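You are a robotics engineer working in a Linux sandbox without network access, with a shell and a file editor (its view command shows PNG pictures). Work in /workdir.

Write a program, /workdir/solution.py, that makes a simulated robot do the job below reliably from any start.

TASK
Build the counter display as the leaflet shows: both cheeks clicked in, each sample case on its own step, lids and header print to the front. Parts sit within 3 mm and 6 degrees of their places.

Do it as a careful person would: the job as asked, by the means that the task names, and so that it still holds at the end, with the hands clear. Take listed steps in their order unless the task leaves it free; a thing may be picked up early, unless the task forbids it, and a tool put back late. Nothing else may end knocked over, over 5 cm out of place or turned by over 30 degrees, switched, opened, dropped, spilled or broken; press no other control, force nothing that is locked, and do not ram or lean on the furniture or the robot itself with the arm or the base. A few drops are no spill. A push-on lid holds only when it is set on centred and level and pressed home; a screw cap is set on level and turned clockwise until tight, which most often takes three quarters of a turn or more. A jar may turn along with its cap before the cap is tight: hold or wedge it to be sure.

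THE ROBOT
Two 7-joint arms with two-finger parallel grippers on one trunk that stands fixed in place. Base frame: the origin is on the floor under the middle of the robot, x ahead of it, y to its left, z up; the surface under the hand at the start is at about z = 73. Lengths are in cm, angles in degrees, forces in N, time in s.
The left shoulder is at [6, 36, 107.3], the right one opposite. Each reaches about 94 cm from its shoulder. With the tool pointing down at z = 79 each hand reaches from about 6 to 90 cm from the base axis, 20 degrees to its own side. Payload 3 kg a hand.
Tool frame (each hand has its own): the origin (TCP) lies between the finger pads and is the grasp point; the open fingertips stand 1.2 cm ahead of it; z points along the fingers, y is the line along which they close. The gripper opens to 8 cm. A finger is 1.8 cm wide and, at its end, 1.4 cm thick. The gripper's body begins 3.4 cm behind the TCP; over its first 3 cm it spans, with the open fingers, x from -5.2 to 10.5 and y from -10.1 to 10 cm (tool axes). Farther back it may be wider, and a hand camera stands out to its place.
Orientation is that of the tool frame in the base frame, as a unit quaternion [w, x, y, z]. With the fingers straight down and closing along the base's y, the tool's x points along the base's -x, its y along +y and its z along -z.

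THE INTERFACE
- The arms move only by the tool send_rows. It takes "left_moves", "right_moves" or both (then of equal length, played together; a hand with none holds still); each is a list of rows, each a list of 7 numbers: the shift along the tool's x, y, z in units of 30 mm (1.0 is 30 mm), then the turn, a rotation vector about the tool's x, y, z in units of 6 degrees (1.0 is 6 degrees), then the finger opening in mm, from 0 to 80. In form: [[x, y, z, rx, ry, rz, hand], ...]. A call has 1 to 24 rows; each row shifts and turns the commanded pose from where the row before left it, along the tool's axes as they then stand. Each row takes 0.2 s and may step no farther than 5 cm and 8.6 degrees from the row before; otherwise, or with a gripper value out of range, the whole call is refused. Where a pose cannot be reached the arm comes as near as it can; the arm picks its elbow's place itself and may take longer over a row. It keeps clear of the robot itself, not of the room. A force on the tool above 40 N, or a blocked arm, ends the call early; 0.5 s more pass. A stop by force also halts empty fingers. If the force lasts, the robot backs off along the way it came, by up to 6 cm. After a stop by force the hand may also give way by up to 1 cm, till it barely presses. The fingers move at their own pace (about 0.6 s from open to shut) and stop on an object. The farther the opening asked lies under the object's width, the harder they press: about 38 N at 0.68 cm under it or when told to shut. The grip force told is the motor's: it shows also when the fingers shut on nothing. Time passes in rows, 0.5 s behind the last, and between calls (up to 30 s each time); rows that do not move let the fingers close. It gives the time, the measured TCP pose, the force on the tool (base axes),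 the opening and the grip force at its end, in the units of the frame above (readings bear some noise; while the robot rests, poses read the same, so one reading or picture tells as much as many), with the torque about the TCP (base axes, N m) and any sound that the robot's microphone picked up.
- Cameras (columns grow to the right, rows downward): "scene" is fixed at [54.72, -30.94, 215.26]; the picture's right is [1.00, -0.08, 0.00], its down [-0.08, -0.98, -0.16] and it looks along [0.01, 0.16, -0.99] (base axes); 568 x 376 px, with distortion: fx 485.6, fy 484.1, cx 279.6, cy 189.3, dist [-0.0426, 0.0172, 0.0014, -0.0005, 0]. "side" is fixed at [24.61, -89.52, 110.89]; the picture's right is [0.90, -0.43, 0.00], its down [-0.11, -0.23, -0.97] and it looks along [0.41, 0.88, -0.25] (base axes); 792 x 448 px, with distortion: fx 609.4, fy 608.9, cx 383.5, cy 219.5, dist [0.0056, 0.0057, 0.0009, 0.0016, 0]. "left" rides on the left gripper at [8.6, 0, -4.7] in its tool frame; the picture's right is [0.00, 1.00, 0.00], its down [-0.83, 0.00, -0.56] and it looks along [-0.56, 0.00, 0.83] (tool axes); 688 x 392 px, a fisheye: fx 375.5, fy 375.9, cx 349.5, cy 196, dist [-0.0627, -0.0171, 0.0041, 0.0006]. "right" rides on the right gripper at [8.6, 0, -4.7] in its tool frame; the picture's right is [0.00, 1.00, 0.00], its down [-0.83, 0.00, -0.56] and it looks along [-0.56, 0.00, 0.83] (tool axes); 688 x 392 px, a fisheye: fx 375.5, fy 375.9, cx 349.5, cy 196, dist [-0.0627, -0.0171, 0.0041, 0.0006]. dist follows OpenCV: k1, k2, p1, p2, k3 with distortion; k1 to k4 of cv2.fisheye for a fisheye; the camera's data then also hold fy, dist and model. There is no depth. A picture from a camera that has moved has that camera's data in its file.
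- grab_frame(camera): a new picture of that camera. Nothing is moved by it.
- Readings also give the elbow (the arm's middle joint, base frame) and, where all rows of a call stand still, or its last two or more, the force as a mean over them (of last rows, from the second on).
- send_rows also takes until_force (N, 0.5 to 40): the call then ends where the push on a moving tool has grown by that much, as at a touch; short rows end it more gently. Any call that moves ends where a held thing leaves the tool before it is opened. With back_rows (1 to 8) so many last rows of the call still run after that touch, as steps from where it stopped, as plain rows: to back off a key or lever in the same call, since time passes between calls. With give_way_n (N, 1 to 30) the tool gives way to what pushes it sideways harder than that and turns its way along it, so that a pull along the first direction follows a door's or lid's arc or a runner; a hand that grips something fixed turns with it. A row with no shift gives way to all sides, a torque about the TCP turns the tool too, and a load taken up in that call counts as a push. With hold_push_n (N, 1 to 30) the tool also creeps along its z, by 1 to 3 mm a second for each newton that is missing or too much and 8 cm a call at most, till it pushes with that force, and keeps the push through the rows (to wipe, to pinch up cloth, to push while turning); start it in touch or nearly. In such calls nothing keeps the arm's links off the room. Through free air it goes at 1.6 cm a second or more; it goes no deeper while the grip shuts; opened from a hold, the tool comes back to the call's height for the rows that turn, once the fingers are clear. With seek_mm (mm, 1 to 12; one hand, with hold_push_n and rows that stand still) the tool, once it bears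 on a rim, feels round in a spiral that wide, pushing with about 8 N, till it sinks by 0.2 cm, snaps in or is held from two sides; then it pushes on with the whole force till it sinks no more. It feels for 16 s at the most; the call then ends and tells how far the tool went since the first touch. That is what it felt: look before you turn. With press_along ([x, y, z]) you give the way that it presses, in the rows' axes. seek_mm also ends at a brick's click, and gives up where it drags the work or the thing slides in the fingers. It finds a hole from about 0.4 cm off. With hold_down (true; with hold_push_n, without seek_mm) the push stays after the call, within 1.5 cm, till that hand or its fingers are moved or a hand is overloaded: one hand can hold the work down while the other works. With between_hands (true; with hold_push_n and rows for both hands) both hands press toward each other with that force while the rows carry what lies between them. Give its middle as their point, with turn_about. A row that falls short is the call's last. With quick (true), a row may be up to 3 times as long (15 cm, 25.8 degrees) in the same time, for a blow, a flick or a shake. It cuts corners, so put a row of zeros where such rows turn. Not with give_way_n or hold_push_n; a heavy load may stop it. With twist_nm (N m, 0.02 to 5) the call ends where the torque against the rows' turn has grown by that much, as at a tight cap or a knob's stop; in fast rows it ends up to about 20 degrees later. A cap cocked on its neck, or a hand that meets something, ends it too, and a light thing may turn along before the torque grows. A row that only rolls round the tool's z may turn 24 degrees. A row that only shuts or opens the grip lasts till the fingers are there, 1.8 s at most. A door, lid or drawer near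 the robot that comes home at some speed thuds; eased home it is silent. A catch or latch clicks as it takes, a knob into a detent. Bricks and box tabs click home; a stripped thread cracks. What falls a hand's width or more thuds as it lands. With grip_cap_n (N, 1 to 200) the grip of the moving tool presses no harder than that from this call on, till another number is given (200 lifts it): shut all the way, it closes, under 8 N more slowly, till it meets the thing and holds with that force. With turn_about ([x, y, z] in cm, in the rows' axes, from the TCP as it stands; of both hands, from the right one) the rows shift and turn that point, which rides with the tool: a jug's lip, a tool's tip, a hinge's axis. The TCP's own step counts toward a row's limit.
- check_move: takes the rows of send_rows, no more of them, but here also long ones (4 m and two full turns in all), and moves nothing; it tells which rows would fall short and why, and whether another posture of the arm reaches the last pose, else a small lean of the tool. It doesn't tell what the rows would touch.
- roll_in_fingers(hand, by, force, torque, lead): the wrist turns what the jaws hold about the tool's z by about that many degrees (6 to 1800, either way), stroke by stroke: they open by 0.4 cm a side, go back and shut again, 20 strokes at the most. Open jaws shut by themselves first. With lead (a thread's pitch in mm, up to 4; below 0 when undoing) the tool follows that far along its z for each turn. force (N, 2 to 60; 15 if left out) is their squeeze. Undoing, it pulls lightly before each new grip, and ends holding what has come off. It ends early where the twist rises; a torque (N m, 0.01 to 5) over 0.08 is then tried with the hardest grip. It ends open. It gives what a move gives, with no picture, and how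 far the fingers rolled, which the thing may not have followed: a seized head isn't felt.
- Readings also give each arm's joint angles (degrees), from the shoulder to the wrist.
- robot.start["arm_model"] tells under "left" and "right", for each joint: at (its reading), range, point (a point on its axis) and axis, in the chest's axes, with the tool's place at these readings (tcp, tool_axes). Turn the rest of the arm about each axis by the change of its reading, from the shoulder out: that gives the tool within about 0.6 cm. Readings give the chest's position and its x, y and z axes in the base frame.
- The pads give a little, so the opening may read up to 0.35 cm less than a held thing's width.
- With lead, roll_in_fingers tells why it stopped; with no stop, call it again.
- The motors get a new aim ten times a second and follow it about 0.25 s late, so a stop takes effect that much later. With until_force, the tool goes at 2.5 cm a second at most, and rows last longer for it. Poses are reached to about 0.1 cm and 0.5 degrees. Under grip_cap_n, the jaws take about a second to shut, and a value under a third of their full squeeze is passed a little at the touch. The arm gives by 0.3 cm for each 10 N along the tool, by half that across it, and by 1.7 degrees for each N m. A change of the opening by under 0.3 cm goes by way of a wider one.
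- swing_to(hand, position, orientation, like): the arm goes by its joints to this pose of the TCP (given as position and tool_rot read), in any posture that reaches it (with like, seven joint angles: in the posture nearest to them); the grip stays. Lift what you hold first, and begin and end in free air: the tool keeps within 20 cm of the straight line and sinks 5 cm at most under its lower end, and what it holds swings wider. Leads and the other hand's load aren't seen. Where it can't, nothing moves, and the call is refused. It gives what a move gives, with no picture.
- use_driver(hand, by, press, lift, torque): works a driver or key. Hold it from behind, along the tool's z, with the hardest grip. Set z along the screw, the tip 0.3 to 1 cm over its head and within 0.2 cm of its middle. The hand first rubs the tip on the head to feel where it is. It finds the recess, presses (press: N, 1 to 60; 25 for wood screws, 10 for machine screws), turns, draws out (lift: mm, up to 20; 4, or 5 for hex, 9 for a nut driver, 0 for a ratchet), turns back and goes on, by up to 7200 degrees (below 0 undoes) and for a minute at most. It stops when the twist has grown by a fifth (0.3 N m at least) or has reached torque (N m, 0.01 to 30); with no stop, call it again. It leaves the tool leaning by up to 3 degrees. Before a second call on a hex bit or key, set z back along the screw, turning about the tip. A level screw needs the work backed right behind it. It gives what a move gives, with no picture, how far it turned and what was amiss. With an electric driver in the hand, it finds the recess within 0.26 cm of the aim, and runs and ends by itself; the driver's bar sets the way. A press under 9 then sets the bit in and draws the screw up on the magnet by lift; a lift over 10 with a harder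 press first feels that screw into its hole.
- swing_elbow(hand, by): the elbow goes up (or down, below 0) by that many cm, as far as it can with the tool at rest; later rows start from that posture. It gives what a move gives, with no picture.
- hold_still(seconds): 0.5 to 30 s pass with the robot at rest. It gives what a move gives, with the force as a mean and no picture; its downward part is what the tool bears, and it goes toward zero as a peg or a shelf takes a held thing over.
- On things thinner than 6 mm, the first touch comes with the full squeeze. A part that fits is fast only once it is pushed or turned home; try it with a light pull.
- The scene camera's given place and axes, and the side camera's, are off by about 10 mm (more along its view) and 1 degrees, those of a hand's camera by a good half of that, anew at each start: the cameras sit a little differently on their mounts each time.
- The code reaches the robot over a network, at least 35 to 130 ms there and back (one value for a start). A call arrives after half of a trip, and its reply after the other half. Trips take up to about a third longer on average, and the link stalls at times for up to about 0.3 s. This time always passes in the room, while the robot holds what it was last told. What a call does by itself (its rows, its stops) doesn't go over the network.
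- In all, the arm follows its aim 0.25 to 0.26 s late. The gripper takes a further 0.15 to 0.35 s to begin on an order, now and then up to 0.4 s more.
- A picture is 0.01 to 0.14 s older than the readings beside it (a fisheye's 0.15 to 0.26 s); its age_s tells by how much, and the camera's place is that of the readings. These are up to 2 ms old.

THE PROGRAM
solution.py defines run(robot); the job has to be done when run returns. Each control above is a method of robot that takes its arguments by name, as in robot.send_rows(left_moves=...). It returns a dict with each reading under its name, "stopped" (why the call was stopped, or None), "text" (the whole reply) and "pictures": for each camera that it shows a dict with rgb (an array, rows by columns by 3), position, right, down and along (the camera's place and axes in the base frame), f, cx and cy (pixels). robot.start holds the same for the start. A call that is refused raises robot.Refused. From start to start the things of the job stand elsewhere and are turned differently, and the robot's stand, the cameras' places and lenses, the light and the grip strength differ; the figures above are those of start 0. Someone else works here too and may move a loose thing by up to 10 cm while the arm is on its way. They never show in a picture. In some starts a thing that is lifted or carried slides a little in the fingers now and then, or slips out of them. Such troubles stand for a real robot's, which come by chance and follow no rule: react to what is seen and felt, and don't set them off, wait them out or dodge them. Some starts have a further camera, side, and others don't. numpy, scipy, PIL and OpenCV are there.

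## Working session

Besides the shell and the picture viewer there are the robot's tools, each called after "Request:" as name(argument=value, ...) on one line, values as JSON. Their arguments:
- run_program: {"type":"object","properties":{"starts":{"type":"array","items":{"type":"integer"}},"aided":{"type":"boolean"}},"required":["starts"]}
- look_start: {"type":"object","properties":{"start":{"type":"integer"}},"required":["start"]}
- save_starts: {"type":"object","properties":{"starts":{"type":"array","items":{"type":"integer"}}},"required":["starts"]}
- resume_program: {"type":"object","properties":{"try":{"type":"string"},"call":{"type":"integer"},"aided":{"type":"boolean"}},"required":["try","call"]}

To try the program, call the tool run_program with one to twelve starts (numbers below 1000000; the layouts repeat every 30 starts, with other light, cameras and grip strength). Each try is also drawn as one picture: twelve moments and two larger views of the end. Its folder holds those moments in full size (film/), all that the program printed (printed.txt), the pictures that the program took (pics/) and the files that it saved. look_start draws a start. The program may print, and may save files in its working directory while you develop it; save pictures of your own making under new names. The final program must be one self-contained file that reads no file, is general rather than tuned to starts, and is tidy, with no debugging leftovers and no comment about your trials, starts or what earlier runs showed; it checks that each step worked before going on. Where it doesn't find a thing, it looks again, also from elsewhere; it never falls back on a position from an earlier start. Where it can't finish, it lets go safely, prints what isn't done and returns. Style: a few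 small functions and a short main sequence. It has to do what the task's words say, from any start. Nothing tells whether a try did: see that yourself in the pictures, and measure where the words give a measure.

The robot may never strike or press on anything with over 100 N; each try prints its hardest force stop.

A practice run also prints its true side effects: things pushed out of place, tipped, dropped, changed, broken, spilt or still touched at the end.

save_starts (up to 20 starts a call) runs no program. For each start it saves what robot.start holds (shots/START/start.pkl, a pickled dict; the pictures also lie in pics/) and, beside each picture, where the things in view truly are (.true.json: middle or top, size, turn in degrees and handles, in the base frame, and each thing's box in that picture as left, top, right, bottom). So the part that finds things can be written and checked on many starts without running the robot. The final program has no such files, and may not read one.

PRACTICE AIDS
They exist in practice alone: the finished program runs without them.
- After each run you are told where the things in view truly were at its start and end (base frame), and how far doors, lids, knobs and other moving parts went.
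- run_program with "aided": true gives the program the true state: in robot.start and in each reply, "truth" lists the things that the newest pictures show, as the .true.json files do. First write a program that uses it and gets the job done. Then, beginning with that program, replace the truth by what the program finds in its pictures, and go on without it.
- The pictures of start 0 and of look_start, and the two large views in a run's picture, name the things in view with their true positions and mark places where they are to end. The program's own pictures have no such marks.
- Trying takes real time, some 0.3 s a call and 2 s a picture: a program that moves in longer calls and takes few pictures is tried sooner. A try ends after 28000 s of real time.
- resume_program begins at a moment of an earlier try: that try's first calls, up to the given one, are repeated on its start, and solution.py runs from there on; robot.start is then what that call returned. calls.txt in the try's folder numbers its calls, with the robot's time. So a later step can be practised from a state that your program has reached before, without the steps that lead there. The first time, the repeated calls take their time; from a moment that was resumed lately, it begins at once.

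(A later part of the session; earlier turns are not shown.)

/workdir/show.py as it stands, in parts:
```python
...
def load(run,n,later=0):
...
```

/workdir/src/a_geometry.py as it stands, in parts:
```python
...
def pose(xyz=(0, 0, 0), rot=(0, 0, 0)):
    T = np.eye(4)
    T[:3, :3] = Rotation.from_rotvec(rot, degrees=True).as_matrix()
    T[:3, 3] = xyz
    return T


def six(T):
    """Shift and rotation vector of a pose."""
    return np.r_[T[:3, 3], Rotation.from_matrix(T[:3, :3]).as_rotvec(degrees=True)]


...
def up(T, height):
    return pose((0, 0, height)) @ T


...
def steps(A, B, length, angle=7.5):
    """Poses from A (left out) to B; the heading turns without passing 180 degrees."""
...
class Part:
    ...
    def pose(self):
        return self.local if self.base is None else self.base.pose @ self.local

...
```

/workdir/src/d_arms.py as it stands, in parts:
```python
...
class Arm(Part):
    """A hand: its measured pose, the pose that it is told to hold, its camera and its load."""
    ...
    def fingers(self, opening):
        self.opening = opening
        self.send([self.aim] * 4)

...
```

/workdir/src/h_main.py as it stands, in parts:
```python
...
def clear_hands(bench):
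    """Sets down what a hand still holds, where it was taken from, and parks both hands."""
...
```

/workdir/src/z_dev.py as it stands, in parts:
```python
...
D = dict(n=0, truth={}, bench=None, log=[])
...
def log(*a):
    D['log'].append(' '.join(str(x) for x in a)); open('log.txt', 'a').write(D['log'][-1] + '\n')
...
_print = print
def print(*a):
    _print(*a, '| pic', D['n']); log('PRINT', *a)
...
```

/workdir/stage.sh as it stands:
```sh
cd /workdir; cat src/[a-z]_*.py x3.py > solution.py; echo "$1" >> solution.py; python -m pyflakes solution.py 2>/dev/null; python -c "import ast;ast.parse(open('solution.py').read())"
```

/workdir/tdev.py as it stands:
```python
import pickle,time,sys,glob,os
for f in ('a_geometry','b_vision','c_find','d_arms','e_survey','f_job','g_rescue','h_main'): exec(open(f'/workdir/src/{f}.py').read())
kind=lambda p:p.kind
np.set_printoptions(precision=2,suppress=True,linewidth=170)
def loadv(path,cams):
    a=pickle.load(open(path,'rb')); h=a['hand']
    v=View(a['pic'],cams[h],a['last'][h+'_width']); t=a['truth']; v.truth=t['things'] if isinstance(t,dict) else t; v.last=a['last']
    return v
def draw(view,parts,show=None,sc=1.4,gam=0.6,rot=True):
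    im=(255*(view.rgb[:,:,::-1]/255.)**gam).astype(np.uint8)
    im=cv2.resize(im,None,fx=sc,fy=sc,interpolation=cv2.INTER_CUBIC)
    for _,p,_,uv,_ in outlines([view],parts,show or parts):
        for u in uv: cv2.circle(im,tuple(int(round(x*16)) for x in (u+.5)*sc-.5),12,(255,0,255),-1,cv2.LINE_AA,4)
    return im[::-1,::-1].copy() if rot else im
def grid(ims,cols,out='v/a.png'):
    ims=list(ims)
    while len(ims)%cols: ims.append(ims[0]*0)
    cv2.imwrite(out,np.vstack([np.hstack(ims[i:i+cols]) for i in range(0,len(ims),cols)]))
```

```bash
cd /workdir && cat src/g_rescue.py src/z_dev.py; cat ed.py f.sh vd.py
```

```text
# ---------------------------------------------------------------- a lip or case that has fallen over

# The open fingers only just span a case: the near one pushes it along at its middle while the far one is
# let down behind it.  Push, depth and tilt on that way:
WEDGE = ((-0.6, -2.5, 6), (-0.6, 0.5, 6), (1.5, 0.4, 5.5), (2.3, 0.4, 0), (2.7, 1.4, 0))
LYING = (0.02, 0.3, 0.3, 2, 0.3, 0.3)
APPROACH = pose((12, 0, -9))                       # from where a hand comes to take a part from the other one


def lies(part):
    return abs(part.pose[2, 0]) > {"lip": 0.26, "case": 0.75}.get(part.kind, 1)


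def lying_frame(part):
    """A frame in the middle of a lying part: y along it, z out of a case's upper face or straight up."""
    middle = part.pose @ pose((0, 0, part.shape.middle[2]))
    return middle @ pose(rot=(0, 90 * np.sign(middle[2, 0]), 0)) if part.kind == "case" else upright(middle)


def facing_away(T):
    """That pose made upright, and turned round if it faces the robot."""
    return upright(T) @ turn(180 * (abs(heading(T)) > 90))


def obstacles(bench, part):
    return bench.rails + [other for other in bench.parts if other is not part]


def edge_grip(bench, arm, part, shift=np.eye(4)):
    """An opening and a way down by which a hand can take a lying part by its long edges; or None."""
    frame, options = shift @ lying_frame(part), []
    sides = sorted((frame, frame @ turn(180)), key=lambda T: -arm.side * T[1, 1] + T[0, 1] / 2)
    if part.kind == "case":
        sides.sort(key=lambda T: -arm.side * np.sign(T[:3, 1] @ frame[:3, 1]))
        top = 1.2 if part.pose[2, 0] > 0 else 0.95          # the upper edge of its sides, on which the lid stands
        for side, way in itertools.product(sides, (1, -1)):
            options.append((8.0, [side @ pose((way * (4 - push), 0, top - depth), (0, way * tilt, 0))
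                                  @ tool((-way * 4.015, 0, 1.2), -90) for push, depth, tilt in WEDGE]))
    else:
        width, drop = 3.8 * abs(part.pose[2, 0]), 1.9 * abs(part.pose[2, 2]) + 0.15
        for depth, side, lean, offset in itertools.product((0.8, 0.4, 0, -0.5), sides, (0, 20), (5, 4.2, 5.6, 3.5)):
            T = side @ tool((0, offset, 0), -90, lean)
            tips = max(BOARD + 0.1, frame[2, 3] + offset * (side[:3, 1] @ part.pose[:3, 1]) * part.pose[2, 1] - drop - depth)
            options.append((round(width + 1.8, 1), [up(T, tips + rise - tip_height(T)) for rise in (3.5, 0)]))
    others = obstacles(bench, part)
    return next(((opening, path) for opening, path in options
                 if all(arm.reaches(T) and clearance(hand_shape(opening), T, others) > 0.1 for T in path[::-1])), None)


def look_down(bench, arm, part):
    """Measures a lying part anew from above; a case that seems about flat on the board is taken to be so."""
    frame = lying_frame(part)
    if part.kind == "case" and frame[2, 2] > 0.99 and frame[2, 3] < BOARD + 2:
        part.put(up(upright(frame), BOARD + 1.25 - frame[2, 3]) @ inv(frame) @ part.pose)
    view = bench.look(arm, facing_away(frame), (0, 0, 1), 20, -90 * arm.side, -20)
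    if track([view], bench.parts, part, LYING, (0, 2, 2, 9, 0, 0), (1, 0.2, 0.2, 3, 1, 1), 3) < 0.6:
        raise Trouble(f"the {part.name} is no longer where it was")
    return view


def read_upper_face(bench, part, view):
    """Turns the pose of a lying case to match its lid; if that is underneath, its ends have kept their sides."""
    if part.pose[:3, 1] @ (bench.board if part.origin is None else part.origin)[:3, 1] < 0:
        part.put(part.pose @ part.flip(0))
    if part.pose[2, 0] < 0:
        part.put(part.pose @ part.flip(1))
    lid_down = part.pose
    options = [(LETTERED + 0.3, lid_down)]
    for axis in (1, 2):
        part.put(lid_down @ part.flip(axis))
        fit([view], bench.parts, {part: LYING}, (4, 3, 2))
        options.append((print_contrast(view, part, bench.parts) or 0, part.pose))
    part.put(max(options, key=lambda option: option[0])[1])
    fit([view], bench.parts, {part: LYING}, (4, 3, 2))


def draw_along(bench, arm, path):
    """Sets the fingertips on what lies under the first pose, and presses on it along the others."""
    arm.opening = 5.0
    bench.travel(arm, up(path[0], 1.5))
    if arm.lower(2.8, 3):
        arm.send([up(T, arm.aim[2, 3] - T[2, 3]) for T in path], hold_push_n=6)
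        arm.aim = arm.pose
    arm.go(up(arm.aim, 3))


def drag(bench, arm, part):
    """Draws a lying part to the nearest spot at which it can be gripped."""
    frame, others = facing_away(lying_frame(part)), obstacles(bench, part)
    top = apply(inv(frame) @ part.pose, part.shape.points)[:, 2].max() + 0.15
    hands = [tool((aside, 0, top + 1.2)) for aside in (0, part.shape.size[2] / 6, -part.shape.size[2] / 6)]
    snug = min(0, clearance(part.shape, part.pose, others)) - 0.2
    for along, across in sorted(itertools.product(range(-14, 15, 2), range(-12, 13, 2)), key=lambda s: abs(s[0]) + abs(s[1])):
        corner, goal = frame @ pose((0, along, 0)), frame @ pose((across, along, 0))
        path, (x, y, _) = steps(frame, corner, 0.5) + steps(corner, goal, 0.5), apply(inv(bench.board), goal[:3, 3])
        if (-15 < x < 14 and abs(y) < 40.5
                and all(clearance(part.shape, T @ inv(frame) @ part.pose, others) > snug for T in path[::-2])
                and all(edge_grip(bench, arm, part, pose(miss) @ goal @ inv(frame)) for miss in ((0.4, 0.4, 0), (-0.4, -0.4, 0)))):
            for hand in hands:
                if all(arm.reaches(T @ hand) and clearance(hand_shape(5.0), T @ hand, others) > 0.05 for T in path[::2]):
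                    draw_along(bench, arm, [T @ hand for T in [frame] + path])
                    part.put(goal @ inv(frame) @ part.pose)
                    return
    raise Trouble(f"the {part.name} lies where the fingers cannot get at it")


def stand_up(bench, part):
    """Tips a case that leans on something back onto its bottom, by its highest edge."""
    high = np.sign(part.pose[2, 0]) * 1.25
    frame = upright(part.pose @ pose((-high, 0, 0)))
    start, end = facing_away(part.pose @ pose((high, 0, 8))), facing_away(frame @ pose((2 * high, 0, 8)))
    draw_along(bench, bench.arms[side_of(bench, part)], [T @ tool((0, 0, 1.2)) for T in [start] + steps(start, end, 0.2)])
    part.put(frame @ pose((high, 0, 0)))


def fetch(bench, part):
    """Takes up a lying lip or case by its long edges; a lip that only leans may be drawn upright by that."""
    arm = bench.arms[side_of(bench, part)]
    view = look_down(bench, arm, part)
    if not edge_grip(bench, arm, part):
        drag(bench, arm, part)
        view = look_down(bench, arm, part)
    if part.kind == "case":
        read_upper_face(bench, part, view)
    frame, grip = lying_frame(part), edge_grip(bench, arm, part)
    if not grip:
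        raise Trouble(f"the fingers find no room at the {part.name}")
    arm.opening, path = grip
    part.origin = part.pose
    bench.travel(arm, up(path[0], 0.6))
    arm.settle(path[0])
    for T in path[1:]:
        arm.feel(T, 10 if part.kind == "case" else 3, 0.12)
    arm.fingers(0)
    if arm.width < (7 if part.kind == "case" else 0.15):
        raise Trouble(f"the fingers missed the {part.name}")
    lie = inv(frame) @ part.pose if arm.width > 2 else pose((0, 0, -1.9 * abs(part.pose[2, 2])))
    part.put(frame @ pose((apply(inv(frame), arm.pose[:3, 3])[0], 0, 0)) @ lie, arm)
    if part.kind == "lip" and (inv(part.local)[1, 3] * arm.side < 0):
        part.local = part.local @ part.flip(2)
    arm.load, part.origin = part, part.pose


def meeting(giver, taker, grip):
    """A pose of the giving hand at which both hands are equally far from an easy posture; None if there is none."""
    easy = {side: pose(rot=(0, -25, 0)) @ tool((0, 0, 0), -90 * side) for side in (1, -1)}
    half = six(inv(easy[giver.side]) @ easy[taker.side] @ inv(giver.load.local @ grip))[3:] / 2
    for x, y in itertools.product((56, 60), (0, 5, 10)):
        T = pose((x, giver.side * y, 103)) @ easy[giver.side] @ pose(rot=half)
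        taking = T @ giver.load.local @ grip
        if norm(half) < 60 and giver.reaches(T) and taker.reaches(taking) and taker.reaches(taking @ APPROACH):
            return T
    return None


def taking_grip(bench, giver, taker):
    """A grip on the giver's load that keeps the hands well apart and will do at the load's place."""
    part, way = giver.load, HANDLING[giver.load.kind]

    def can_take(arm, grip, *_):
        return (arm is taker and meeting(giver, taker, grip) is not None
                and clearance(hand_shape(way.gap + 1), part.pose @ grip, [giver]) > apart)

    for apart in (1.5, 1, 0.5):
        with contextlib.suppress(Trouble):
            return choose_grip(bench, part, bench.foot.pose @ part.place, way.rim, can_take)[1]
    raise Trouble(f"the other hand cannot take over the {part.name}")


def withdraw(bench, arm, start):
    """Draws an open hand off a part that the other one holds, and parks it."""
    if norm((arm.aim - start)[:3, 3]) < 6:
        arm.go(start @ pose((0, 0, -4.5)), 0.7)
    arm.go(start @ APPROACH)
    bench.park(arm)


def hand_over(bench, giver):
    """Passes a part that is held by its long edges to the other hand, which takes it by its top."""
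    part, taker, way = giver.load, bench.arms[-giver.side], HANDLING[giver.load.kind]
    giver.go(up(giver.aim, 2), 0.7)
    grip = taking_grip(bench, giver, taker)
    bench.park(taker)
    bench.travel(giver, meeting(giver, taker, grip))
    taker.opening, views = way.gap + 1, [giver.picture()]
    bench.travel(taker, part.pose @ grip @ APPROACH)
    try:
        for _ in range(2):
            views.append(taker.picture())
            if track(views, bench.things(), part, ANYHOW, (1.5, 1.5, 0.3, 0, 12, 12), (0.15, 0.3, 0.3, 1, 3, 2), 3) < 0.5:
                raise Trouble(f"the {part.name} cannot be made out in the fingers")
            grip = taking_grip(bench, giver, taker)
            taker.go(part.pose @ up(grip, way.tips[-1] + 3.5 - tip_height(grip)), 2)
        if taker.feel(part.pose @ grip, 4, 0.5):
            raise Trouble(f"the fingers met something at the {part.name}")
        take_hold(taker, part, grip)
    except Trouble:
        taker.fingers(way.gap + 1)
        withdraw(bench, taker, part.pose @ grip)
        raise
    giver.load, part.origin = None, bench.board @ pose((-10.5, 15.5 * taker.side, 0))
    giver.fingers(min(8.0, giver.width + 1))
    withdraw(bench, giver, giver.aim)


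# ---------------------------------------------------------------- DEV ONLY
import pickle, sys, traceback, time
np.set_printoptions(precision=2, suppress=True, linewidth=200)
D = dict(n=0, truth={}, bench=None, log=[])
kind = lambda p: p.kind
def log(*a):
    D['log'].append(' '.join(str(x) for x in a)); open('log.txt', 'a').write(D['log'][-1] + '\n')
def caller():
    return '/'.join(f.name for f in traceback.extract_stack() if f.name in ('survey_foot','survey_plates','locate','relocate','survey_cases','hand_over','fetch','drag','stand_up','read_face','pick','gauge','inspect','make_room','insert','look_again','clear_hands','enter','set_down'))
def state():
    b = D['bench']
    return [(p.name, p.pose, p.base.name if p.base is not None else None) for p in b.parts], {a.name: (a.pose, a.width, a.camera.local) for a in b.arms.values()}
def picture(self):
    self.read(self.robot.hold_still(seconds=0.5)); self.check_load()
    r = self.robot.grab_frame(camera=self.name)
    t = r.get('truth') or []
    t = t['things'] if isinstance(t, dict) else t
    D['last_truth'] = t
    D['n'] += 1
    pickle.dump(dict(pic=r['pictures'][self.name], hand=self.name, last={k: v for k, v in self.reply.items() if k not in ('pictures', 'truth')}, truth=t, state=state(), tag=caller()), open('p%03d.pkl' % D['n'], 'wb'))
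    log('pic', D['n'], self.name, caller(), 't', self.reply['t'])
    v = View(r['pictures'][self.name], self.camera, self.pose, self.width); v.truth = t; v.n = D['n']
    return v
Arm.picture = picture
_send = Arm.send
def send(self, poses, **o):
    try:
        return _send(self, poses, **o)
    finally:
        logsend(self, poses, o)
def logsend(self, poses, o):
    q = self.reply
    extra = [l for l in q['text'].split('\n') if not l.startswith(('left_', 'right_', 'chest', 't:', 'stops so far', 'left joints', 'right joints'))]
    log('   ', self.name[0], caller(), len(poses), o or '', self.pose[:3, 3], 'e', np.r_[self.pose[:3, 3] - poses[-1][:3, 3], six(self.pose @ inv(poses[-1]))[3:]], 'F', q[self.name + '_ft_force'], q[self.name + '_ft_torque'], 'w', self.width, 't', q['t'], [e[:150].replace('the force on the tool changed by as much as was asked','touch').split('; the commanded')[0] for e in extra] or '')
Arm.send = send
def true_error(part, views):
    key = {'case': part.name.split()[0] + ' sample', 'foot': 'foot', 'lip': 'lip'}.get(kind(part), part.name)
    c = apply(part.pose, (0, 0, {'case': 4, 'foot': 4.9, 'lip': 1.9, 'header': 7.6, 'cheek': 7.8}[kind(part)]))
    if kind(part) == 'cheek': c = c + part.pose[:3, 0] * (-0.2 if 'left' in part.name else 0.2)
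    ts = [t for v in views for t in getattr(v, 'truth', []) if key in t['name']]
    if not ts: return None
    t = min(ts, key=lambda t: norm(c - t['centre']))
    return np.r_[c - t['centre'], (heading(part.pose) - t['yaw']) % 90 if 0 else (heading(part.pose) - t['yaw'] + 45) % 90 - 45, t['tilt']]
_fit = fit
def fit(views, parts, free, reaches=(6, 4, 2.5, 2)):
    before = {p: p.local for p in free}
    _fit(views, parts, free, reaches)
    for p in free:
        if isinstance(p, Part):
            log('  fit', caller(), p.name, [getattr(v,'n',0) for v in views], 'moved', six(inv(before[p]) @ p.local), 'err', true_error(p, views), 'sup', np.array([support([v], parts, p) for v in views]))
_search = search
def search(views, parts, part, *a):
    before = part.local
    _search(views, parts, part, *a)
    log('  search', part.name, 'moved', six(inv(before) @ part.local))
_track = track
def track(views, parts, part, *a):
    before = part.local
    r = _track(views, parts, part, *a)
    log('TRACK', caller(), part.name, 'moved', six(inv(before) @ part.local), 'err', true_error(part, views), 'sup %.2f' % r)
    return r
_print = print
def print(*a):
    _print(*a, '| pic', D['n']); log('PRINT', *a)
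_choose = choose_grip
def choose_grip(bench, part, *a, **k):
    log('WANT', part.name, six(inv(bench.board) @ part.pose))
    t0 = time.process_time()
    arm, grip = _choose(bench, part, *a, **k)
    log('GRIP', part.name, arm.name, grip[:3, 3], 'tips %.2f' % tip_height(grip), 'lean', round(math.degrees(math.acos(min(1, -grip[2, 2])))), 'cpu %.1f' % (time.process_time() - t0))
    return arm, grip
_pc = print_contrast
def print_contrast(view, part, parts):
    r = _pc(view, part, parts); log('  contrast', part.name, r); return r
_cf = check_found
def check_found(views, parts, sought, *a):
    log('FOUND', [(p.name, round(support(views, parts, p), 2)) for p in sought]); _cf(views, parts, sought, *a)
_init = Bench.__init__
def init(self, robot):
    _init(self, robot); D['bench'] = self
Bench.__init__ = init
_re = Arm.raise_elbow
def raise_elbow(self):
    j, T = self.reply[self.name + '_joint angles'], self.pose
    _re(self)
    if self.reply[self.name + '_joint angles'] is not j: log('ELBOW', self.name, np.array(j), np.array(self.reply[self.name + '_joint angles']), six(inv(T) @ self.pose))
Arm.raise_elbow = raise_elbow
def verdict():
    r = D['bench'].arms[1].robot.grab_frame(camera='scene'); t = r.get('truth') or []
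    t = t['things'] if isinstance(t, dict) else t
    pickle.dump(t, open('end.pkl', 'wb'))
_run = run
def run(robot):
    try:
        _run(robot)
    except Exception as e:
        log(traceback.format_exc()); print('EXC', repr(e), caller(), D['n'])
    verdict()
    print('t', D['bench'].arms[1].reply['t'], 'pics', D['n'], 'cpu %.0f' % time.process_time())
def sub(f, a, b, n=1):
    s=open(f).read(); assert s.count(a)>=1, (f,a); assert n==0 or s.count(a)==n, (f,a,s.count(a)); open(f,'w').write(s.replace(a,b))
def swap(f, start, end, text):
    s=open(f).read(); a=s.index(start); b=s.index(end,a+1) if end else len(s); open(f,'w').write(s[:a]+text+s[b:])
A,B,C,D,E,F,G,H,Z=['src/'+n+'.py' for n in 'a_geometry b_vision c_find d_arms e_survey f_job g_rescue h_main z_dev'.split()]
f () 
{ 
    python lv.py $1 $2 $3 '^(r|l) |PRINT|GRIP|TRACK|FOUND' | sed -E 's/ e \[[^]]*\]//; s/\] \[[^]]*\] w/] w/' | cut -c1-${4:-150}
}
g () 
{ 
    python lv.py $1 $2 $3 "$4" | sed -E 's/ e \[[^]]*\]//; s/\] \[[^]]*\] w/] w/; s/ t [0-9.]+//' | cut -c1-${5:-130}
}
# verdict from the truth at the end of aided runs
import pickle,glob,sys,os,numpy as np,re
for run in sorted(sum((glob.glob('runs/'+g) for g in sys.argv[1:]),[]),key=lambda r:[int(x) for x in re.findall(r'\d+',r)]):
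    T={}
    ts=[t for f in sorted(glob.glob(run+'/p[0-9]*.pkl'))[-6:] for t in pickle.load(open(f,'rb'))['truth'] if 'lip' not in t['name']]
    end=pickle.load(open(run+'/end.pkl','rb')) if os.path.exists(run+'/end.pkl') else []
    for t in ts+end: T[t['name']]=t
    f=T['stepped display foot']; c0=np.array(f['centre'])-(0,0,4.9); yaw=np.radians((f['yaw']+45)%90-45)
    lips=np.array([t['centre'] for t in end if 'lip' in t['name'] and abs(t['centre'][1]-c0[1])<1.5]).reshape(-1,3)
    if len(lips)>3:
        P=np.vstack([lips,f['centre']]); k=np.polyfit(P[:,0]-c0[0],P[:,1],1); yaw=np.clip(k[0],yaw-.009,yaw+.009); c0[1]=np.mean(P[:,1]-yaw*(P[:,0]-c0[0]))
    R=np.array([[np.cos(yaw),np.sin(yaw),0],[-np.sin(yaw),np.cos(yaw),0],[0,0,1]]); out=[]
    want={f'{c} sample case':(4*i-8,0,5.8+2*i) for i,c in enumerate('black red yellow green blue'.split())}
    want.update({'header card':(10,0,17.4),'left cheek':(0,6.8,8.4),'right cheek':(0,-6.8,8.4)})
    for k,w in want.items():
        if k not in T: out.append(k[:3]+'?'); continue
        e=R@(T[k]['centre']-c0)-w; dy=(T[k]['yaw']-f['yaw']+180)%360-180
        if 'case' in k or abs(e).max()>.25: out.append(f"{k[:3]} {e[0]:.2f},{e[1]:.2f}"+(f" z{e[2]:.1f}" if abs(e[2])>.15 else '')+(f" YAW{dy:.0f}" if abs(dy)>3 and 'cheek' not in k else '')+(f" TILT{T[k]['tilt']}" if T[k]['tilt']>2 else '')+('!!' if np.linalg.norm(e)>.28 else ''))
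    print(os.path.basename(run),f"foot {f['centre'][:2]} {f['yaw']:.0f} lips {len(lips)} dz {np.abs((lips[:,2]-74.2-3.7+.1)%2-.1).max() if len(lips) else 0:.1f} |",'  '.join(out))
```

```bash
cd /workdir && cat > x3.py <<'EOF'

# staged drops: the fingers open at a random point of the way
_hover, _go, _persist = hover, Arm.go, persist
def rng_():
    r = D['bench'].arms[1].robot
    return D.setdefault('rng', np.random.default_rng(int(abs(r.start['right_position'][0] * 100 + r.start['left_position'][1] * 1000)) + SEED))
def hover(bench, arm):
    part = arm.load
    if not getattr(part, 'staged', 0):
        part.staged = 1
        if rng_().random() < CHANCE.get(part.kind, 0):
            D['left'] = rng_().uniform(*SPAN)
    try:
        _hover(bench, arm)
    finally:
        D['left'] = None
def go(self, goal, step=4.0):
    if D.get('left') is not None and self.load:
        d = norm(goal[:3, 3] - self.aim[:3, 3])
        if d > D['left']:
            path = steps(self.aim, goal, 0.3); T = path[min(len(path) - 1, int(len(path) * D['left'] / d))]
            D['left'] = None
            _go(self, T, step)
            log('STAGED', self.load.name, six(inv(D['bench'].board) @ self.load.pose)); _print('STAGED', self.load.name, six(inv(D['bench'].board) @ self.load.pose)[:3].round(1))
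            if TILT: _go(self, up(self.aim, 0.7) @ pose(rot=(rng_().choice((-1, 1)) * rng_().uniform(*TILT), 0, 0)), step)
            self.fingers(self.width + 1.5); _go(self, up(self.aim, 4)); self.fingers(0)
        else:
            D['left'] -= d
    _go(self, goal, step)
Arm.go = go
def persist(step, bench, part):
    try:
        _persist(step, bench, part)
    except Trouble as t:
        print('GAVE UP', t); clear_hands(bench)
PATIENCE = 2
EOF
sh stage.sh "CHANCE={'lip':0.45,'case':0.45}; SEED=1; TILT=(3,12); SPAN=(3,22)"
```

```text
(no output)
```

Request:
run_program(starts=[120,121,122,123,124,125], aided=true)

```text
start 120: the program ran to its end; ended at 1589 s after 903 calls; force stops 0; side effects: none; picture: runs/026_start120/film.png
truly, at the start (base frame, cm): display lip middle [53.3, 18.0, 76.1], turned -90.0 degrees; display lip middle [57.9, 18.0, 76.1], turned -90.0 degrees; display lip middle [62.5, 18.0, 76.1], turned -90.0 degrees; display lip middle [67.1, 18.0, 76.1], turned -90.0 degrees; display lip middle [71.7, 18.0, 76.1], turned -90.0 degrees; black sample case middle [65.5, -37.5, 78.2], turned -88.0 degrees; red sample case middle [77.7, -37.9, 78.2], turned -92.0 degrees; yellow sample case middle [59.4, -37.2, 78.2], turned -88.0 degrees; green sample case middle [71.6, -37.4, 78.2], turned -92.0 degrees; blue sample case middle [51.7, -39.6, 78.2], turned -116.0 degrees; header card middle [77.1, 18.0, 81.8], turned -90.0 degrees; left cheek middle [66.8, 4.8, 82.0], turned -90.0 degrees; right cheek middle [66.8, -23.8, 82.0], turned -90.0 degrees; stepped display foot middle [67.8, -9.5, 79.1], turned -90.0 degrees; display kit board middle [65.8, -9.5, 74.8], turned -90.0 degrees
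truly, at the end (base frame, cm): display lip middle [71.3, -4.3, 83.9], turned -94.0 degrees; display lip middle [67.3, -4.0, 81.9], turned -94.0 degrees; display lip middle [63.3, -3.8, 79.9], turned -94.0 degrees; display lip middle [75.3, -4.5, 85.9], turned 86.0 degrees; display lip middle [59.3, -3.5, 77.9], turned -93.0 degrees; black sample case middle [66.4, -16.3, 76.4], turned -4.0 degrees; red sample case middle [65.3, -4.0, 82.0], turned -94.0 degrees; yellow sample case middle [69.3, -4.2, 84.0], turned -94.0 degrees; green sample case middle [73.2, -4.5, 86.0], turned -94.0 degrees; blue sample case middle [77.3, -4.6, 88.0], turned -94.0 degrees; header card middle [79.3, -4.7, 91.6], turned -93.0 degrees; left cheek middle [69.7, 2.6, 82.6], turned -93.0 degrees; right cheek middle [69.0, -10.9, 82.6], turned -93.0 degrees; reject base with a missing corner middle [37.0, 61.0, 86.1], turned 98.0 degrees; ribbed case lid middle [22.0, 64.0, 86.4], turned -7.0 degrees
STAGED white lip [-2.2 23.  14.2]
the white lip slipped out of the left hand | pic 38
STAGED white lip [-14.5  27.5  11.9]
the white lip slipped out of the left hand | pic 56
the right hand was stopped: out of reach | pic 69
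STAGED black case [ -2.2 -15.6  10.3]
the black case slipped out of the right hand | pic 81
the black case was not found | pic 88
the black case was not found | pic 93
the black case was not found | pic 98
the black case was not found | pic 105
the black case was not found | pic 110
the black case was not found | pic 115
the black case was not found | pic 122
the black case was not found | pic 127
the black case was not found | pic 132
GAVE UP the black case could not be put in | pic 132
STAGED red case [ 10.  -23.4   2.6]
the red case slipped out of the right hand | pic 134
the foot is no longer where it was | pic 165
t 1586.0 pics 177 cpu 276 | pic 177

start 121: the program ran to its end; ended at 2975 s after 1704 calls; force stops 0; side effects: sample blue on the floor; picture: runs/026_start121/film.png
truly, at the start (base frame, cm): display lip middle [48.3, 28.0, 76.1], turned -90.0 degrees; display lip middle [52.9, 28.0, 76.1], turned -90.0 degrees; display lip middle [57.5, 28.0, 76.1], turned -90.0 degrees; display lip middle [62.1, 28.0, 76.1], turned -90.0 degrees; display lip middle [66.7, 28.0, 76.1], turned -90.0 degrees; black sample case middle [60.5, -27.5, 78.2], turned -88.0 degrees; red sample case middle [72.7, -27.9, 78.2], turned -92.0 degrees; yellow sample case middle [54.4, -27.2, 78.2], turned -88.0 degrees; green sample case middle [66.6, -27.4, 78.2], turned -92.0 degrees; blue sample case middle [48.3, -27.9, 78.2], turned -88.0 degrees; header card middle [72.1, 28.0, 81.8], turned -90.0 degrees; left cheek middle [61.8, 14.8, 82.0], turned -90.0 degrees; right cheek middle [61.8, -13.8, 82.0], turned -90.0 degrees; stepped display foot middle [62.8, 0.5, 79.1], turned -90.0 degrees; display kit board middle [60.8, 0.5, 74.8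], turned -90.0 degrees
truly, at the end (base frame, cm): display lip middle [61.2, 0.6, 81.9], turned -90.0 degrees; display lip middle [57.1, 0.7, 79.9], turned -90.0 degrees; display lip middle [59.8, 0.7, 82.0], turned 74.0 degrees; display lip middle [53.2, 0.7, 77.9], turned -91.0 degrees; display lip middle [69.1, 0.6, 85.9], turned -90.0 degrees; black sample case middle [55.1, 0.6, 80.0], turned -91.0 degrees; red sample case middle [72.7, -27.8, 78.2], turned -92.0 degrees; yellow sample case middle [71.1, 0.6, 88.0], turned -90.0 degrees; green sample case middle [67.1, 0.7, 86.0], turned -90.0 degrees; blue sample case middle [8.2, -36.0, 1.2], turned 8.0 degrees; header card middle [73.2, 0.6, 91.6], turned -90.0 degrees; left cheek middle [63.3, 7.4, 82.6], turned -91.0 degrees; right cheek middle [63.2, -6.2, 82.6], turned -90.0 degrees; reject base with a missing corner middle [32.0, 71.0, 86.1], turned 98.0 degrees
STAGED white lip [ 1.  24.4 14. ]
the white lip slipped out of the left hand | pic 33
STAGED white lip [-5.5 23.9 14. ]
the white lip slipped out of the left hand | pic 46
STAGED white lip [-14.5  27.4  14.8]
the white lip slipped out of the left hand | pic 59
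the white lip does not go in | pic 73
the white lip does not go in | pic 80
the fingers missed the white lip | pic 93
the white lip is no longer where it was | pic 102
STAGED white lip [-0.2 -1.5 20.4]
the white lip slipped out of the right hand | pic 113
the white lip was not found | pic 120
the white lip was not found | pic 125
the white lip was not found | pic 130
the white lip is no longer where it was | pic 138
the white lip lies where the fingers cannot get at it | pic 146
the white lip is no longer where it was | pic 154
GAVE UP the white lip could not be put in | pic 154
the white lip slipped out of the left hand | pic 156
the white lip cannot be made out in the fingers | pic 166
the left hand does not reach far enough | pic 167
STAGED black case [ -2.2 -20.2   2.8]
the black case slipped out of the right hand | pic 181
the red case does not go in | pic 204
the red case does not go in | pic 212
the red case does not go in | pic 228
GAVE UP the red case could not be put in | pic 228
the yellow case does not go in | pic 237
the yellow case does not go in | pic 245
the yellow case does not go in | pic 261
GAVE UP the yellow case could not be put in | pic 261
STAGED blue case [-14.4 -28.3   4.8]
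the blue case slipped out of the right hand | pic 274
the blue case was not found | pic 281
the blue case does not go in | pic 295
t 2971.3 pics 309 cpu 653 | pic 309

start 122: the program ran to its end; ended at 2180 s after 1224 calls; force stops 0; side effects: none; picture: runs/026_start122/film.png
truly, at the start (base frame, cm): display lip middle [48.3, 33.0, 76.1], turned -90.0 degrees; display lip middle [52.9, 33.0, 76.1], turned -90.0 degrees; display lip middle [57.5, 33.0, 76.1], turned -90.0 degrees; display lip middle [62.1, 33.0, 76.1], turned -90.0 degrees; display lip middle [66.7, 33.0, 76.1], turned -90.0 degrees; black sample case middle [60.5, -22.5, 78.2], turned -88.0 degrees; red sample case middle [72.7, -22.8, 78.2], turned -92.0 degrees; yellow sample case middle [54.4, -22.2, 78.2], turned -88.0 degrees; green sample case middle [66.6, -22.4, 78.2], turned -92.0 degrees; blue sample case middle [46.9, -20.9, 78.2], turned -53.0 degrees; header card middle [72.1, 33.0, 81.8], turned -90.0 degrees; left cheek middle [61.8, 19.8, 82.0], turned -90.0 degrees; right cheek middle [61.8, -8.8, 82.0], turned -90.0 degrees; stepped display foot middle [62.8, 5.5, 79.1], turned -90.0 degrees; display kit board middle [60.8, 5.5, 74.8], turned -90.0 degrees
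truly, at the end (base frame, cm): display lip middle [60.7, 6.3, 81.9], turned -89.0 degrees; display lip middle [68.7, 6.4, 85.9], turned -89.0 degrees; display lip middle [56.7, 6.1, 79.9], turned -89.0 degrees; display lip middle [59.8, 38.4, 75.4], turned -79.0 degrees; display lip middle [64.7, 36.6, 75.5], turned -94.0 degrees; black sample case middle [54.7, 5.9, 80.0], turned -89.0 degrees; red sample case middle [74.2, -10.0, 76.8], turned -90.0 degrees; yellow sample case middle [62.7, 6.1, 84.0], turned -88.0 degrees; green sample case middle [58.7, 6.0, 82.0], turned -89.0 degrees; blue sample case middle [70.7, 6.5, 88.0], turned -89.0 degrees; header card middle [72.7, 6.5, 91.6], turned -89.0 degrees; left cheek middle [62.5, 13.1, 82.6], turned -89.0 degrees; right cheek middle [62.8, -0.5, 82.6], turned -89.0 degrees; reject base with a missing corner middle [32.0, 76.0, 86.1], turned 98.0 degrees
STAGED white lip [ 3.8 30.6 13.3]
the white lip slipped out of the left hand | pic 35
the white lip is no longer where it was | pic 43
the white lip is no longer where it was | pic 51
the white lip is no longer where it was | pic 59
GAVE UP the white lip could not be put in | pic 59
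STAGED white lip [-9.1 24.9 15.5]
the white lip slipped out of the left hand | pic 65
STAGED white lip [-0.7 30.5  6. ]
the white lip slipped out of the left hand | pic 78
the other hand cannot take over the white lip | pic 86
the other hand cannot take over the white lip | pic 87
the other hand cannot take over the white lip | pic 95
GAVE UP the white lip could not be put in | pic 95
the white lip does not go in | pic 102
the white lip does not go in | pic 109
STAGED red case [  9.8 -15.4   7.5]
the red case slipped out of the right hand | pic 128
the red case was not found | pic 135
the red case is no longer where it was | pic 142
the red case was not found | pic 149
the green case is no longer where it was | pic 167
the green case is no longer where it was | pic 168
the green case is no longer where it was | pic 169
the green case was not found | pic 176
the green case was not found | pic 181
the green case was not found | pic 186
the green case was not found | pic 193
the green case was not found | pic 198
the green case was not found | pic 203
the green case was not found | pic 210
the green case was not found | pic 215
the green case was not found | pic 220
GAVE UP the green case could not be put in | pic 220
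STAGED blue case [-11.8 -22.6   2.5]
the blue case slipped out of the right hand | pic 222
t 2176.7 pics 244 cpu 421 | pic 244

start 123: the program ran to its end; ended at 1860 s after 1045 calls; force stops 0; side effects: none; picture: runs/026_start123/film.png
truly, at the start (base frame, cm): display lip middle [53.3, 18.0, 76.1], turned -90.0 degrees; display lip middle [57.9, 18.0, 76.1], turned -90.0 degrees; display lip middle [62.5, 18.0, 76.1], turned -90.0 degrees; display lip middle [67.1, 18.0, 76.1], turned -90.0 degrees; display lip middle [71.7, 18.0, 76.1], turned -90.0 degrees; black sample case middle [65.5, -37.5, 78.2], turned -88.0 degrees; red sample case middle [77.7, -37.8, 78.2], turned -92.0 degrees; yellow sample case middle [59.4, -37.2, 78.2], turned -88.0 degrees; green sample case middle [71.6, -37.4, 78.2], turned -92.0 degrees; blue sample case middle [53.3, -37.9, 78.2], turned -88.0 degrees; header card middle [77.1, 18.0, 81.8], turned -90.0 degrees; left cheek middle [66.8, 4.8, 82.0], turned -90.0 degrees; right cheek middle [66.8, -23.8, 82.0], turned -90.0 degrees; stepped display foot middle [67.8, -9.5, 79.1], turned -90.0 degrees; display kit board middle [65.8, -9.5, 74.8], turned -90.0 degrees
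truly, at the end (base frame, cm): display lip middle [50.2, 18.0, 74.3], turned -93.0 degrees; display lip middle [61.7, -9.1, 79.9], turned -90.0 degrees; display lip middle [60.5, 17.6, 75.1], turned -90.0 degrees; display lip middle [67.0, 21.3, 76.1], turned -90.0 degrees; display lip middle [69.2, 20.8, 75.5], turned -90.0 degrees; black sample case middle [59.7, -9.2, 80.0], turned -91.0 degrees; red sample case middle [63.6, -9.2, 82.0], turned -90.0 degrees; yellow sample case middle [67.7, -9.3, 84.0], turned -91.0 degrees; green sample case middle [71.7, -9.2, 86.0], turned -90.0 degrees; blue sample case middle [75.8, -9.4, 88.0], turned -91.0 degrees; header card middle [77.7, -9.3, 91.6], turned -90.0 degrees; left cheek middle [67.8, -2.4, 82.6], turned -90.0 degrees; right cheek middle [67.7, -16.0, 82.6], turned -90.0 degrees
STAGED white lip [ 3.9 30.3 13.9]
the white lip slipped out of the left hand | pic 33
no hand can take the white lip to its place | pic 40
no hand can take the white lip to its place | pic 47
no hand can take the white lip to its place | pic 54
GAVE UP the white lip could not be put in | pic 54
STAGED white lip [-5.3 27.3 12.6]
the white lip slipped out of the left hand | pic 55
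STAGED white lip [-14.8  27.5   6. ]
the white lip slipped out of the left hand | pic 68
no hand can take the white lip to its place | pic 75
no hand can take the white lip to its place | pic 82
no hand can take the white lip to its place | pic 89
GAVE UP the white lip could not be put in | pic 89
no hand can take the white lip to its place | pic 89
the white lip is no longer where it was | pic 97
no hand can take the white lip to its place | pic 104
no hand can take the white lip to its place | pic 111
GAVE UP the white lip could not be put in | pic 111
no hand can take the white lip to its place | pic 111
no hand can take the white lip to its place | pic 118
no hand can take the white lip to its place | pic 125
GAVE UP the white lip could not be put in | pic 125
STAGED yellow case [ -7.5 -25.1   2.3]
the yellow case slipped out of the right hand | pic 141
STAGED green case [  3.5 -19.    3.3]
the green case slipped out of the right hand | pic 159
the right hand was stopped: out of reach | pic 178
the left hand does not reach far enough | pic 186
the left hand does not reach far enough | pic 187
the left hand finds no place to look from | pic 187
the left hand finds no place to look from | pic 187
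t 1857.1 pics 200 cpu 382 | pic 200

start 124: the program ran to its end; ended at 1414 s after 830 calls; force stops 0; side effects: none; picture: runs/026_start124/film.png
truly, at the start (base frame, cm): display lip middle [43.3, 28.0, 76.1], turned -90.0 degrees; display lip middle [47.9, 28.0, 76.1], turned -90.0 degrees; display lip middle [52.5, 28.0, 76.1], turned -90.0 degrees; display lip middle [57.1, 28.0, 76.1], turned -90.0 degrees; display lip middle [61.7, 28.0, 76.1], turned -90.0 degrees; black sample case middle [55.5, -27.5, 78.2], turned -88.0 degrees; red sample case middle [67.7, -27.8, 78.2], turned -92.0 degrees; yellow sample case middle [49.4, -27.2, 78.2], turned -88.0 degrees; green sample case middle [61.6, -27.4, 78.2], turned -92.0 degrees; blue sample case middle [43.3, -27.9, 78.2], turned -88.0 degrees; header card middle [67.1, 28.0, 81.8], turned -90.0 degrees; left cheek middle [56.8, 14.8, 82.0], turned -90.0 degrees; right cheek middle [56.8, -13.8, 82.0], turned -90.0 degrees; stepped display foot middle [57.8, 0.5, 79.1], turned -90.0 degrees; display kit board middle [55.8, 0.5, 74.8], turned -90.0 degrees; leaflet middle [87.0, 8.8, 86.3], turned -90.0 degrees
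truly, at the end (base frame, cm): display lip middle [63.7, 0.6, 85.9], turned -90.0 degrees; display lip middle [59.7, 0.7, 83.9], turned -90.0 degrees; display lip middle [55.7, 0.7, 81.9], turned -90.0 degrees; display lip middle [51.7, 0.7, 79.9], turned -90.0 degrees; display lip middle [47.7, 0.6, 77.9], turned -90.0 degrees; black sample case middle [52.6, -18.3, 76.2], turned -62.0 degrees; red sample case middle [53.7, 0.6, 82.0], turned -90.0 degrees; yellow sample case middle [49.4, 0.7, 80.0], turned -90.0 degrees; green sample case middle [61.8, 0.7, 86.0], turned -91.0 degrees; blue sample case middle [57.5, 0.5, 84.0], turned -90.0 degrees; header card middle [67.7, 0.7, 91.6], turned -90.0 degrees; left cheek middle [57.8, 7.4, 82.6], turned -90.0 degrees; right cheek middle [57.8, -6.2, 82.6], turned -90.0 degrees; reject base with a missing corner middle [27.0, 71.0, 86.1], turned 98.0 degrees
STAGED black case [ -2.3 -15.5   6.9]
the black case slipped out of the right hand | pic 59
the black case was not found | pic 66
the yellow case is no longer where it was | pic 84
the yellow case is no longer where it was | pic 85
the yellow case is no longer where it was | pic 86
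the yellow case was not found | pic 93
the yellow case was not found | pic 98
the yellow case was not found | pic 103
the yellow case was not found | pic 110
the blue case is no longer where it was | pic 126
the blue case is no longer where it was | pic 127
the blue case is no longer where it was | pic 128
the blue case was not found | pic 135
the blue case was not found | pic 140
the blue case was not found | pic 145
the blue case was not found | pic 152
the blue case was not found | pic 157
the blue case was not found | pic 162
the blue case was not found | pic 169
the blue case was not found | pic 174
the blue case was not found | pic 179
GAVE UP the blue case could not be put in | pic 179
t 1410.7 pics 185 cpu 246 | pic 185

start 125: the program ran to its end; ended at 1326 s after 771 calls; force stops 1, the hardest at 40 N; side effects: none; picture: runs/026_start125/film.png
truly, at the start (base frame, cm): display lip middle [53.3, 23.0, 76.1], turned -90.0 degrees; display lip middle [57.9, 23.0, 76.1], turned -90.0 degrees; display lip middle [62.5, 23.0, 76.1], turned -90.0 degrees; display lip middle [67.1, 23.0, 76.1], turned -90.0 degrees; display lip middle [71.7, 23.0, 76.1], turned -90.0 degrees; black sample case middle [65.5, -32.5, 78.2], turned -88.0 degrees; red sample case middle [77.7, -32.8, 78.2], turned -92.0 degrees; yellow sample case middle [59.4, -32.2, 78.2], turned -88.0 degrees; green sample case middle [71.6, -32.4, 78.2], turned -92.0 degrees; blue sample case middle [53.3, -32.9, 78.2], turned -88.0 degrees; header card middle [77.1, 23.0, 81.8], turned -90.0 degrees; left cheek middle [66.8, 9.8, 82.0], turned -90.0 degrees; right cheek middle [66.8, -18.8, 82.0], turned -90.0 degrees; stepped display foot middle [67.8,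 -4.5, 79.1], turned -90.0 degrees; display kit board middle [65.8, -4.5, 74.8], turned -90.0 degrees; leaflet middle [98.7, 6.4, 86.3], turned -98.0 degrees
truly, at the end (base frame, cm): display lip middle [70.1, -4.4, 83.9], turned -91.0 degrees; display lip middle [66.1, -4.3, 81.9], turned -91.0 degrees; display lip middle [62.1, -4.3, 79.9], turned -91.0 degrees; display lip middle [74.1, -4.4, 85.9], turned -91.0 degrees; display lip middle [58.1, -4.1, 77.9], turned -91.0 degrees; black sample case middle [60.2, -4.1, 80.0], turned -91.0 degrees; red sample case middle [64.1, -4.3, 82.0], turned -91.0 degrees; yellow sample case middle [68.1, -4.3, 84.0], turned -89.0 degrees; green sample case middle [72.1, -4.4, 86.0], turned -91.0 degrees; blue sample case middle [76.1, -4.3, 88.0], turned -92.0 degrees; header card middle [78.1, -4.4, 91.6], turned -91.0 degrees; left cheek middle [68.2, 2.5, 82.6], turned -91.0 degrees; right cheek middle [68.0, -11.1, 82.6], turned -91.0 degrees; reject base with a missing corner middle [37.0, 66.0, 86.1], turned 98.0 degrees; ribbed case lid middle [22.0, 69.0, 86.4], turned -7.0 degrees
STAGED white lip [-1.2 28.2 14.1]
the white lip slipped out of the left hand | pic 40
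STAGED white lip [-14.3  27.5   8.6]
the white lip slipped out of the left hand | pic 58
the white lip cannot be made out in the fingers | pic 76
the left hand does not reach far enough | pic 77
the left hand was stopped: stopped in row 3 (left hand): the held thing left the tool; the commanded pose is now the measured one | pic 85
the right hand finds no place to look from | pic 85
the left hand does not reach far enough | pic 86
t 1322.9 pics 133 cpu 210 | pic 133
```

```bash
cd /workdir && cat show.py && python show.py 026_start120 3 0.75 83 84 85 86 87 88
```

```text
# show.py run cols scale n1 n2 ... : pictures with the outlines as the program believed them when taken
from tdev import *
def shape_of(n):
    k=n.split()[-1]
    return {'foot':FOOT,'lip':LIP,'case':CASE,'header':HEADER}.get(k) or cheek_shape(1 if 'left' in n else -1)
mnt=lambda T:MOUNT@T if norm(T[:3,3])<4 else T
def load(run,n,later=0):
    a=pickle.load(open(f'runs/{run}/p{n:03d}.pkl','rb')); ps,arms=a['state']
    cam=Camera(); cam.local=mnt(arms[a['hand']][2])
    v=View(a['pic'],cam,arms[a['hand']][0],a['last'][a['hand']+'_width']); v.truth=a['truth']; v.last=a['last']; v.tag=a['tag']; v.n=n
    A={h:Part(h,hand_shape(round(w,1)),T) for h,(T,w,c) in arms.items()}
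    for h in A: A[h].camera=cam if h==a['hand'] else None
    P=[Part(nm,shape_of(nm),T) for nm,T,b in ps]
    for p,(nm,T,b) in zip(P,ps):
        if b: p.put(T,P[0] if b=='foot' else A[b])
    return v,P,A
if __name__=='__main__':
    ims=[]
    for n in sys.argv[4:]:
        run=sys.argv[1]
        if ':' in n: run,n=n.split(':')
        plain=n.endswith('p'); v,P,A=load(run,int(n.rstrip('p')))
        im=draw(v,[] if plain else P+[x for x in A.values() if x.camera is None],sc=float(sys.argv[3]))
        cv2.putText(im,f'{run} {n} {v.tag}',(5,15),0,.5,(0,255,255)); ims.append(im)
    grid(ims,int(sys.argv[2]))
```

View /workdir/v/a.png

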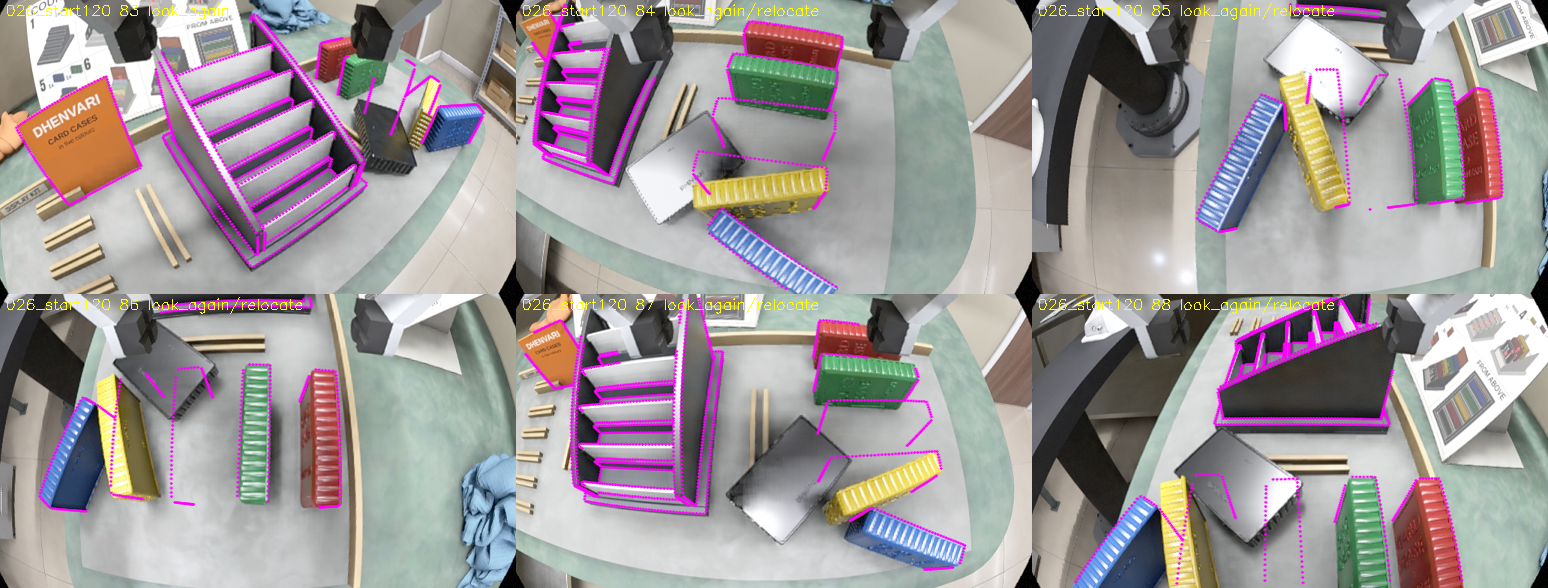

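```bash
cd /workdir && for r in runs/*; do if grep -q "slipped" $r/printed.txt 2>/dev/null && ! grep -q "STAGED" $r/log.txt 2>/dev/null; then echo "$r: $(grep -v '^t ' $r/printed.txt | cut -c1-60 | head -4 | tr '\n' ';')"; fi; done; ls runs | wc -l; ls runs | cut -d_ -f1 | uniq -c | tr '\n' ' '; nproc
```

```text
runs/009_start14: the red case does not go in | pic 73;EXC Trouble('the red case slipped out of the right hand')  7;
runs/010_start12: the red case slipped out of the right hand | pic 62;the fingers met something at the green case | pic 80;the fingers met something at the green case | pic 80;the fingers met something at the green case | pic 80;
runs/010_start3: the red case slipped out of the right hand | pic 64;the foot is no longer where it was | pic 93;EXC Trouble('the header was not found')  93 | pic 93;
runs/010_start7: the blue case slipped out of the right hand | pic 78;the blue case slipped out of the right hand | pic 83;EXC Trouble('the blue case was not found')  86 | pic 86;
runs/011_start3: the right cheek slipped out of the right hand | pic 24;the foot is no longer where it was | pic 30;no hand can take the clear lip to its place | pic 36;the left hand finds no place to look from | pic 36;
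runs/011_start7: the fingers missed the clear lip | pic 32;the yellow case slipped out of the right hand | pic 74;the yellow case is no longer where it was | pic 81;the yellow case is no longer where it was | pic 88;
runs/013_start12: no hand can take the clear lip to its place | pic 29;no hand can take the clear lip to its place | pic 34;no hand can take the clear lip to its place | pic 39;the clear lip slipped out of the left hand | pic 50;
runs/013_start18: no hand can take the clear lip to its place | pic 31;no hand can take the clear lip to its place | pic 36;no hand can take the clear lip to its place | pic 41;no hand can take the clear lip to its place | pic 46;
runs/013_start19: the right cheek slipped out of the right hand | pic 28;the clear lip slipped out of the left hand | pic 57;
runs/013_start26: the clear lip slipped out of the left hand | pic 45;the clear lip was not found | pic 50;the clear lip was not found | pic 53;no hand can take the clear lip to its place | pic 56;
runs/013_start27: the green case slipped out of the right hand | pic 77;
runs/020_start7: the green case slipped out of the right hand | pic 77;the green case slipped out of the right hand | pic 86;the fingers met something at the blue case | pic 100;
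runs/022_start50: the green case slipped out of the right hand | pic 81;
runs/023_start74: the right cheek slipped out of the right hand | pic 24;the yellow case slipped out of the right hand | pic 72;the blue case was not found | pic 79;the blue case was not found | pic 84;
runs/023_start89: the white lip cannot be made out in the fingers | pic 36;the white lip cannot be made out in the fingers | pic 39;no hand can take the white lip to its place | pic 67;no hand can take the white lip to its place | pic 68;
runs/025_start100: the yellow case slipped out of the right hand | pic 68;the left hand does not reach far enough | pic 79;the left hand does not reach far enough | pic 79;the left hand does not reach far enough | pic 79;
runs/025_start101: the white lip slipped out of the left hand | pic 41;the right hand finds no place to look from | pic 51;the white lip slipped out of the left hand | pic 60;no hand can take the white lip to its place | pic 78;
runs/025_start117: the white lip slipped out of the left hand | pic 37;
105
      1 005       6 006       6 008       6 009      10 010       6 011       1 012      12 013       1 014       1 015       1 016       1 017       2 018       1 019       4 020       2 021      12 022      12 023       2 024      12 025       6 026 2
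```

```bash
cd /workdir && python show.py 026_start122 3 0.75 38 40 42 43 80 85 126 133 135
```

```text
(no output)
```

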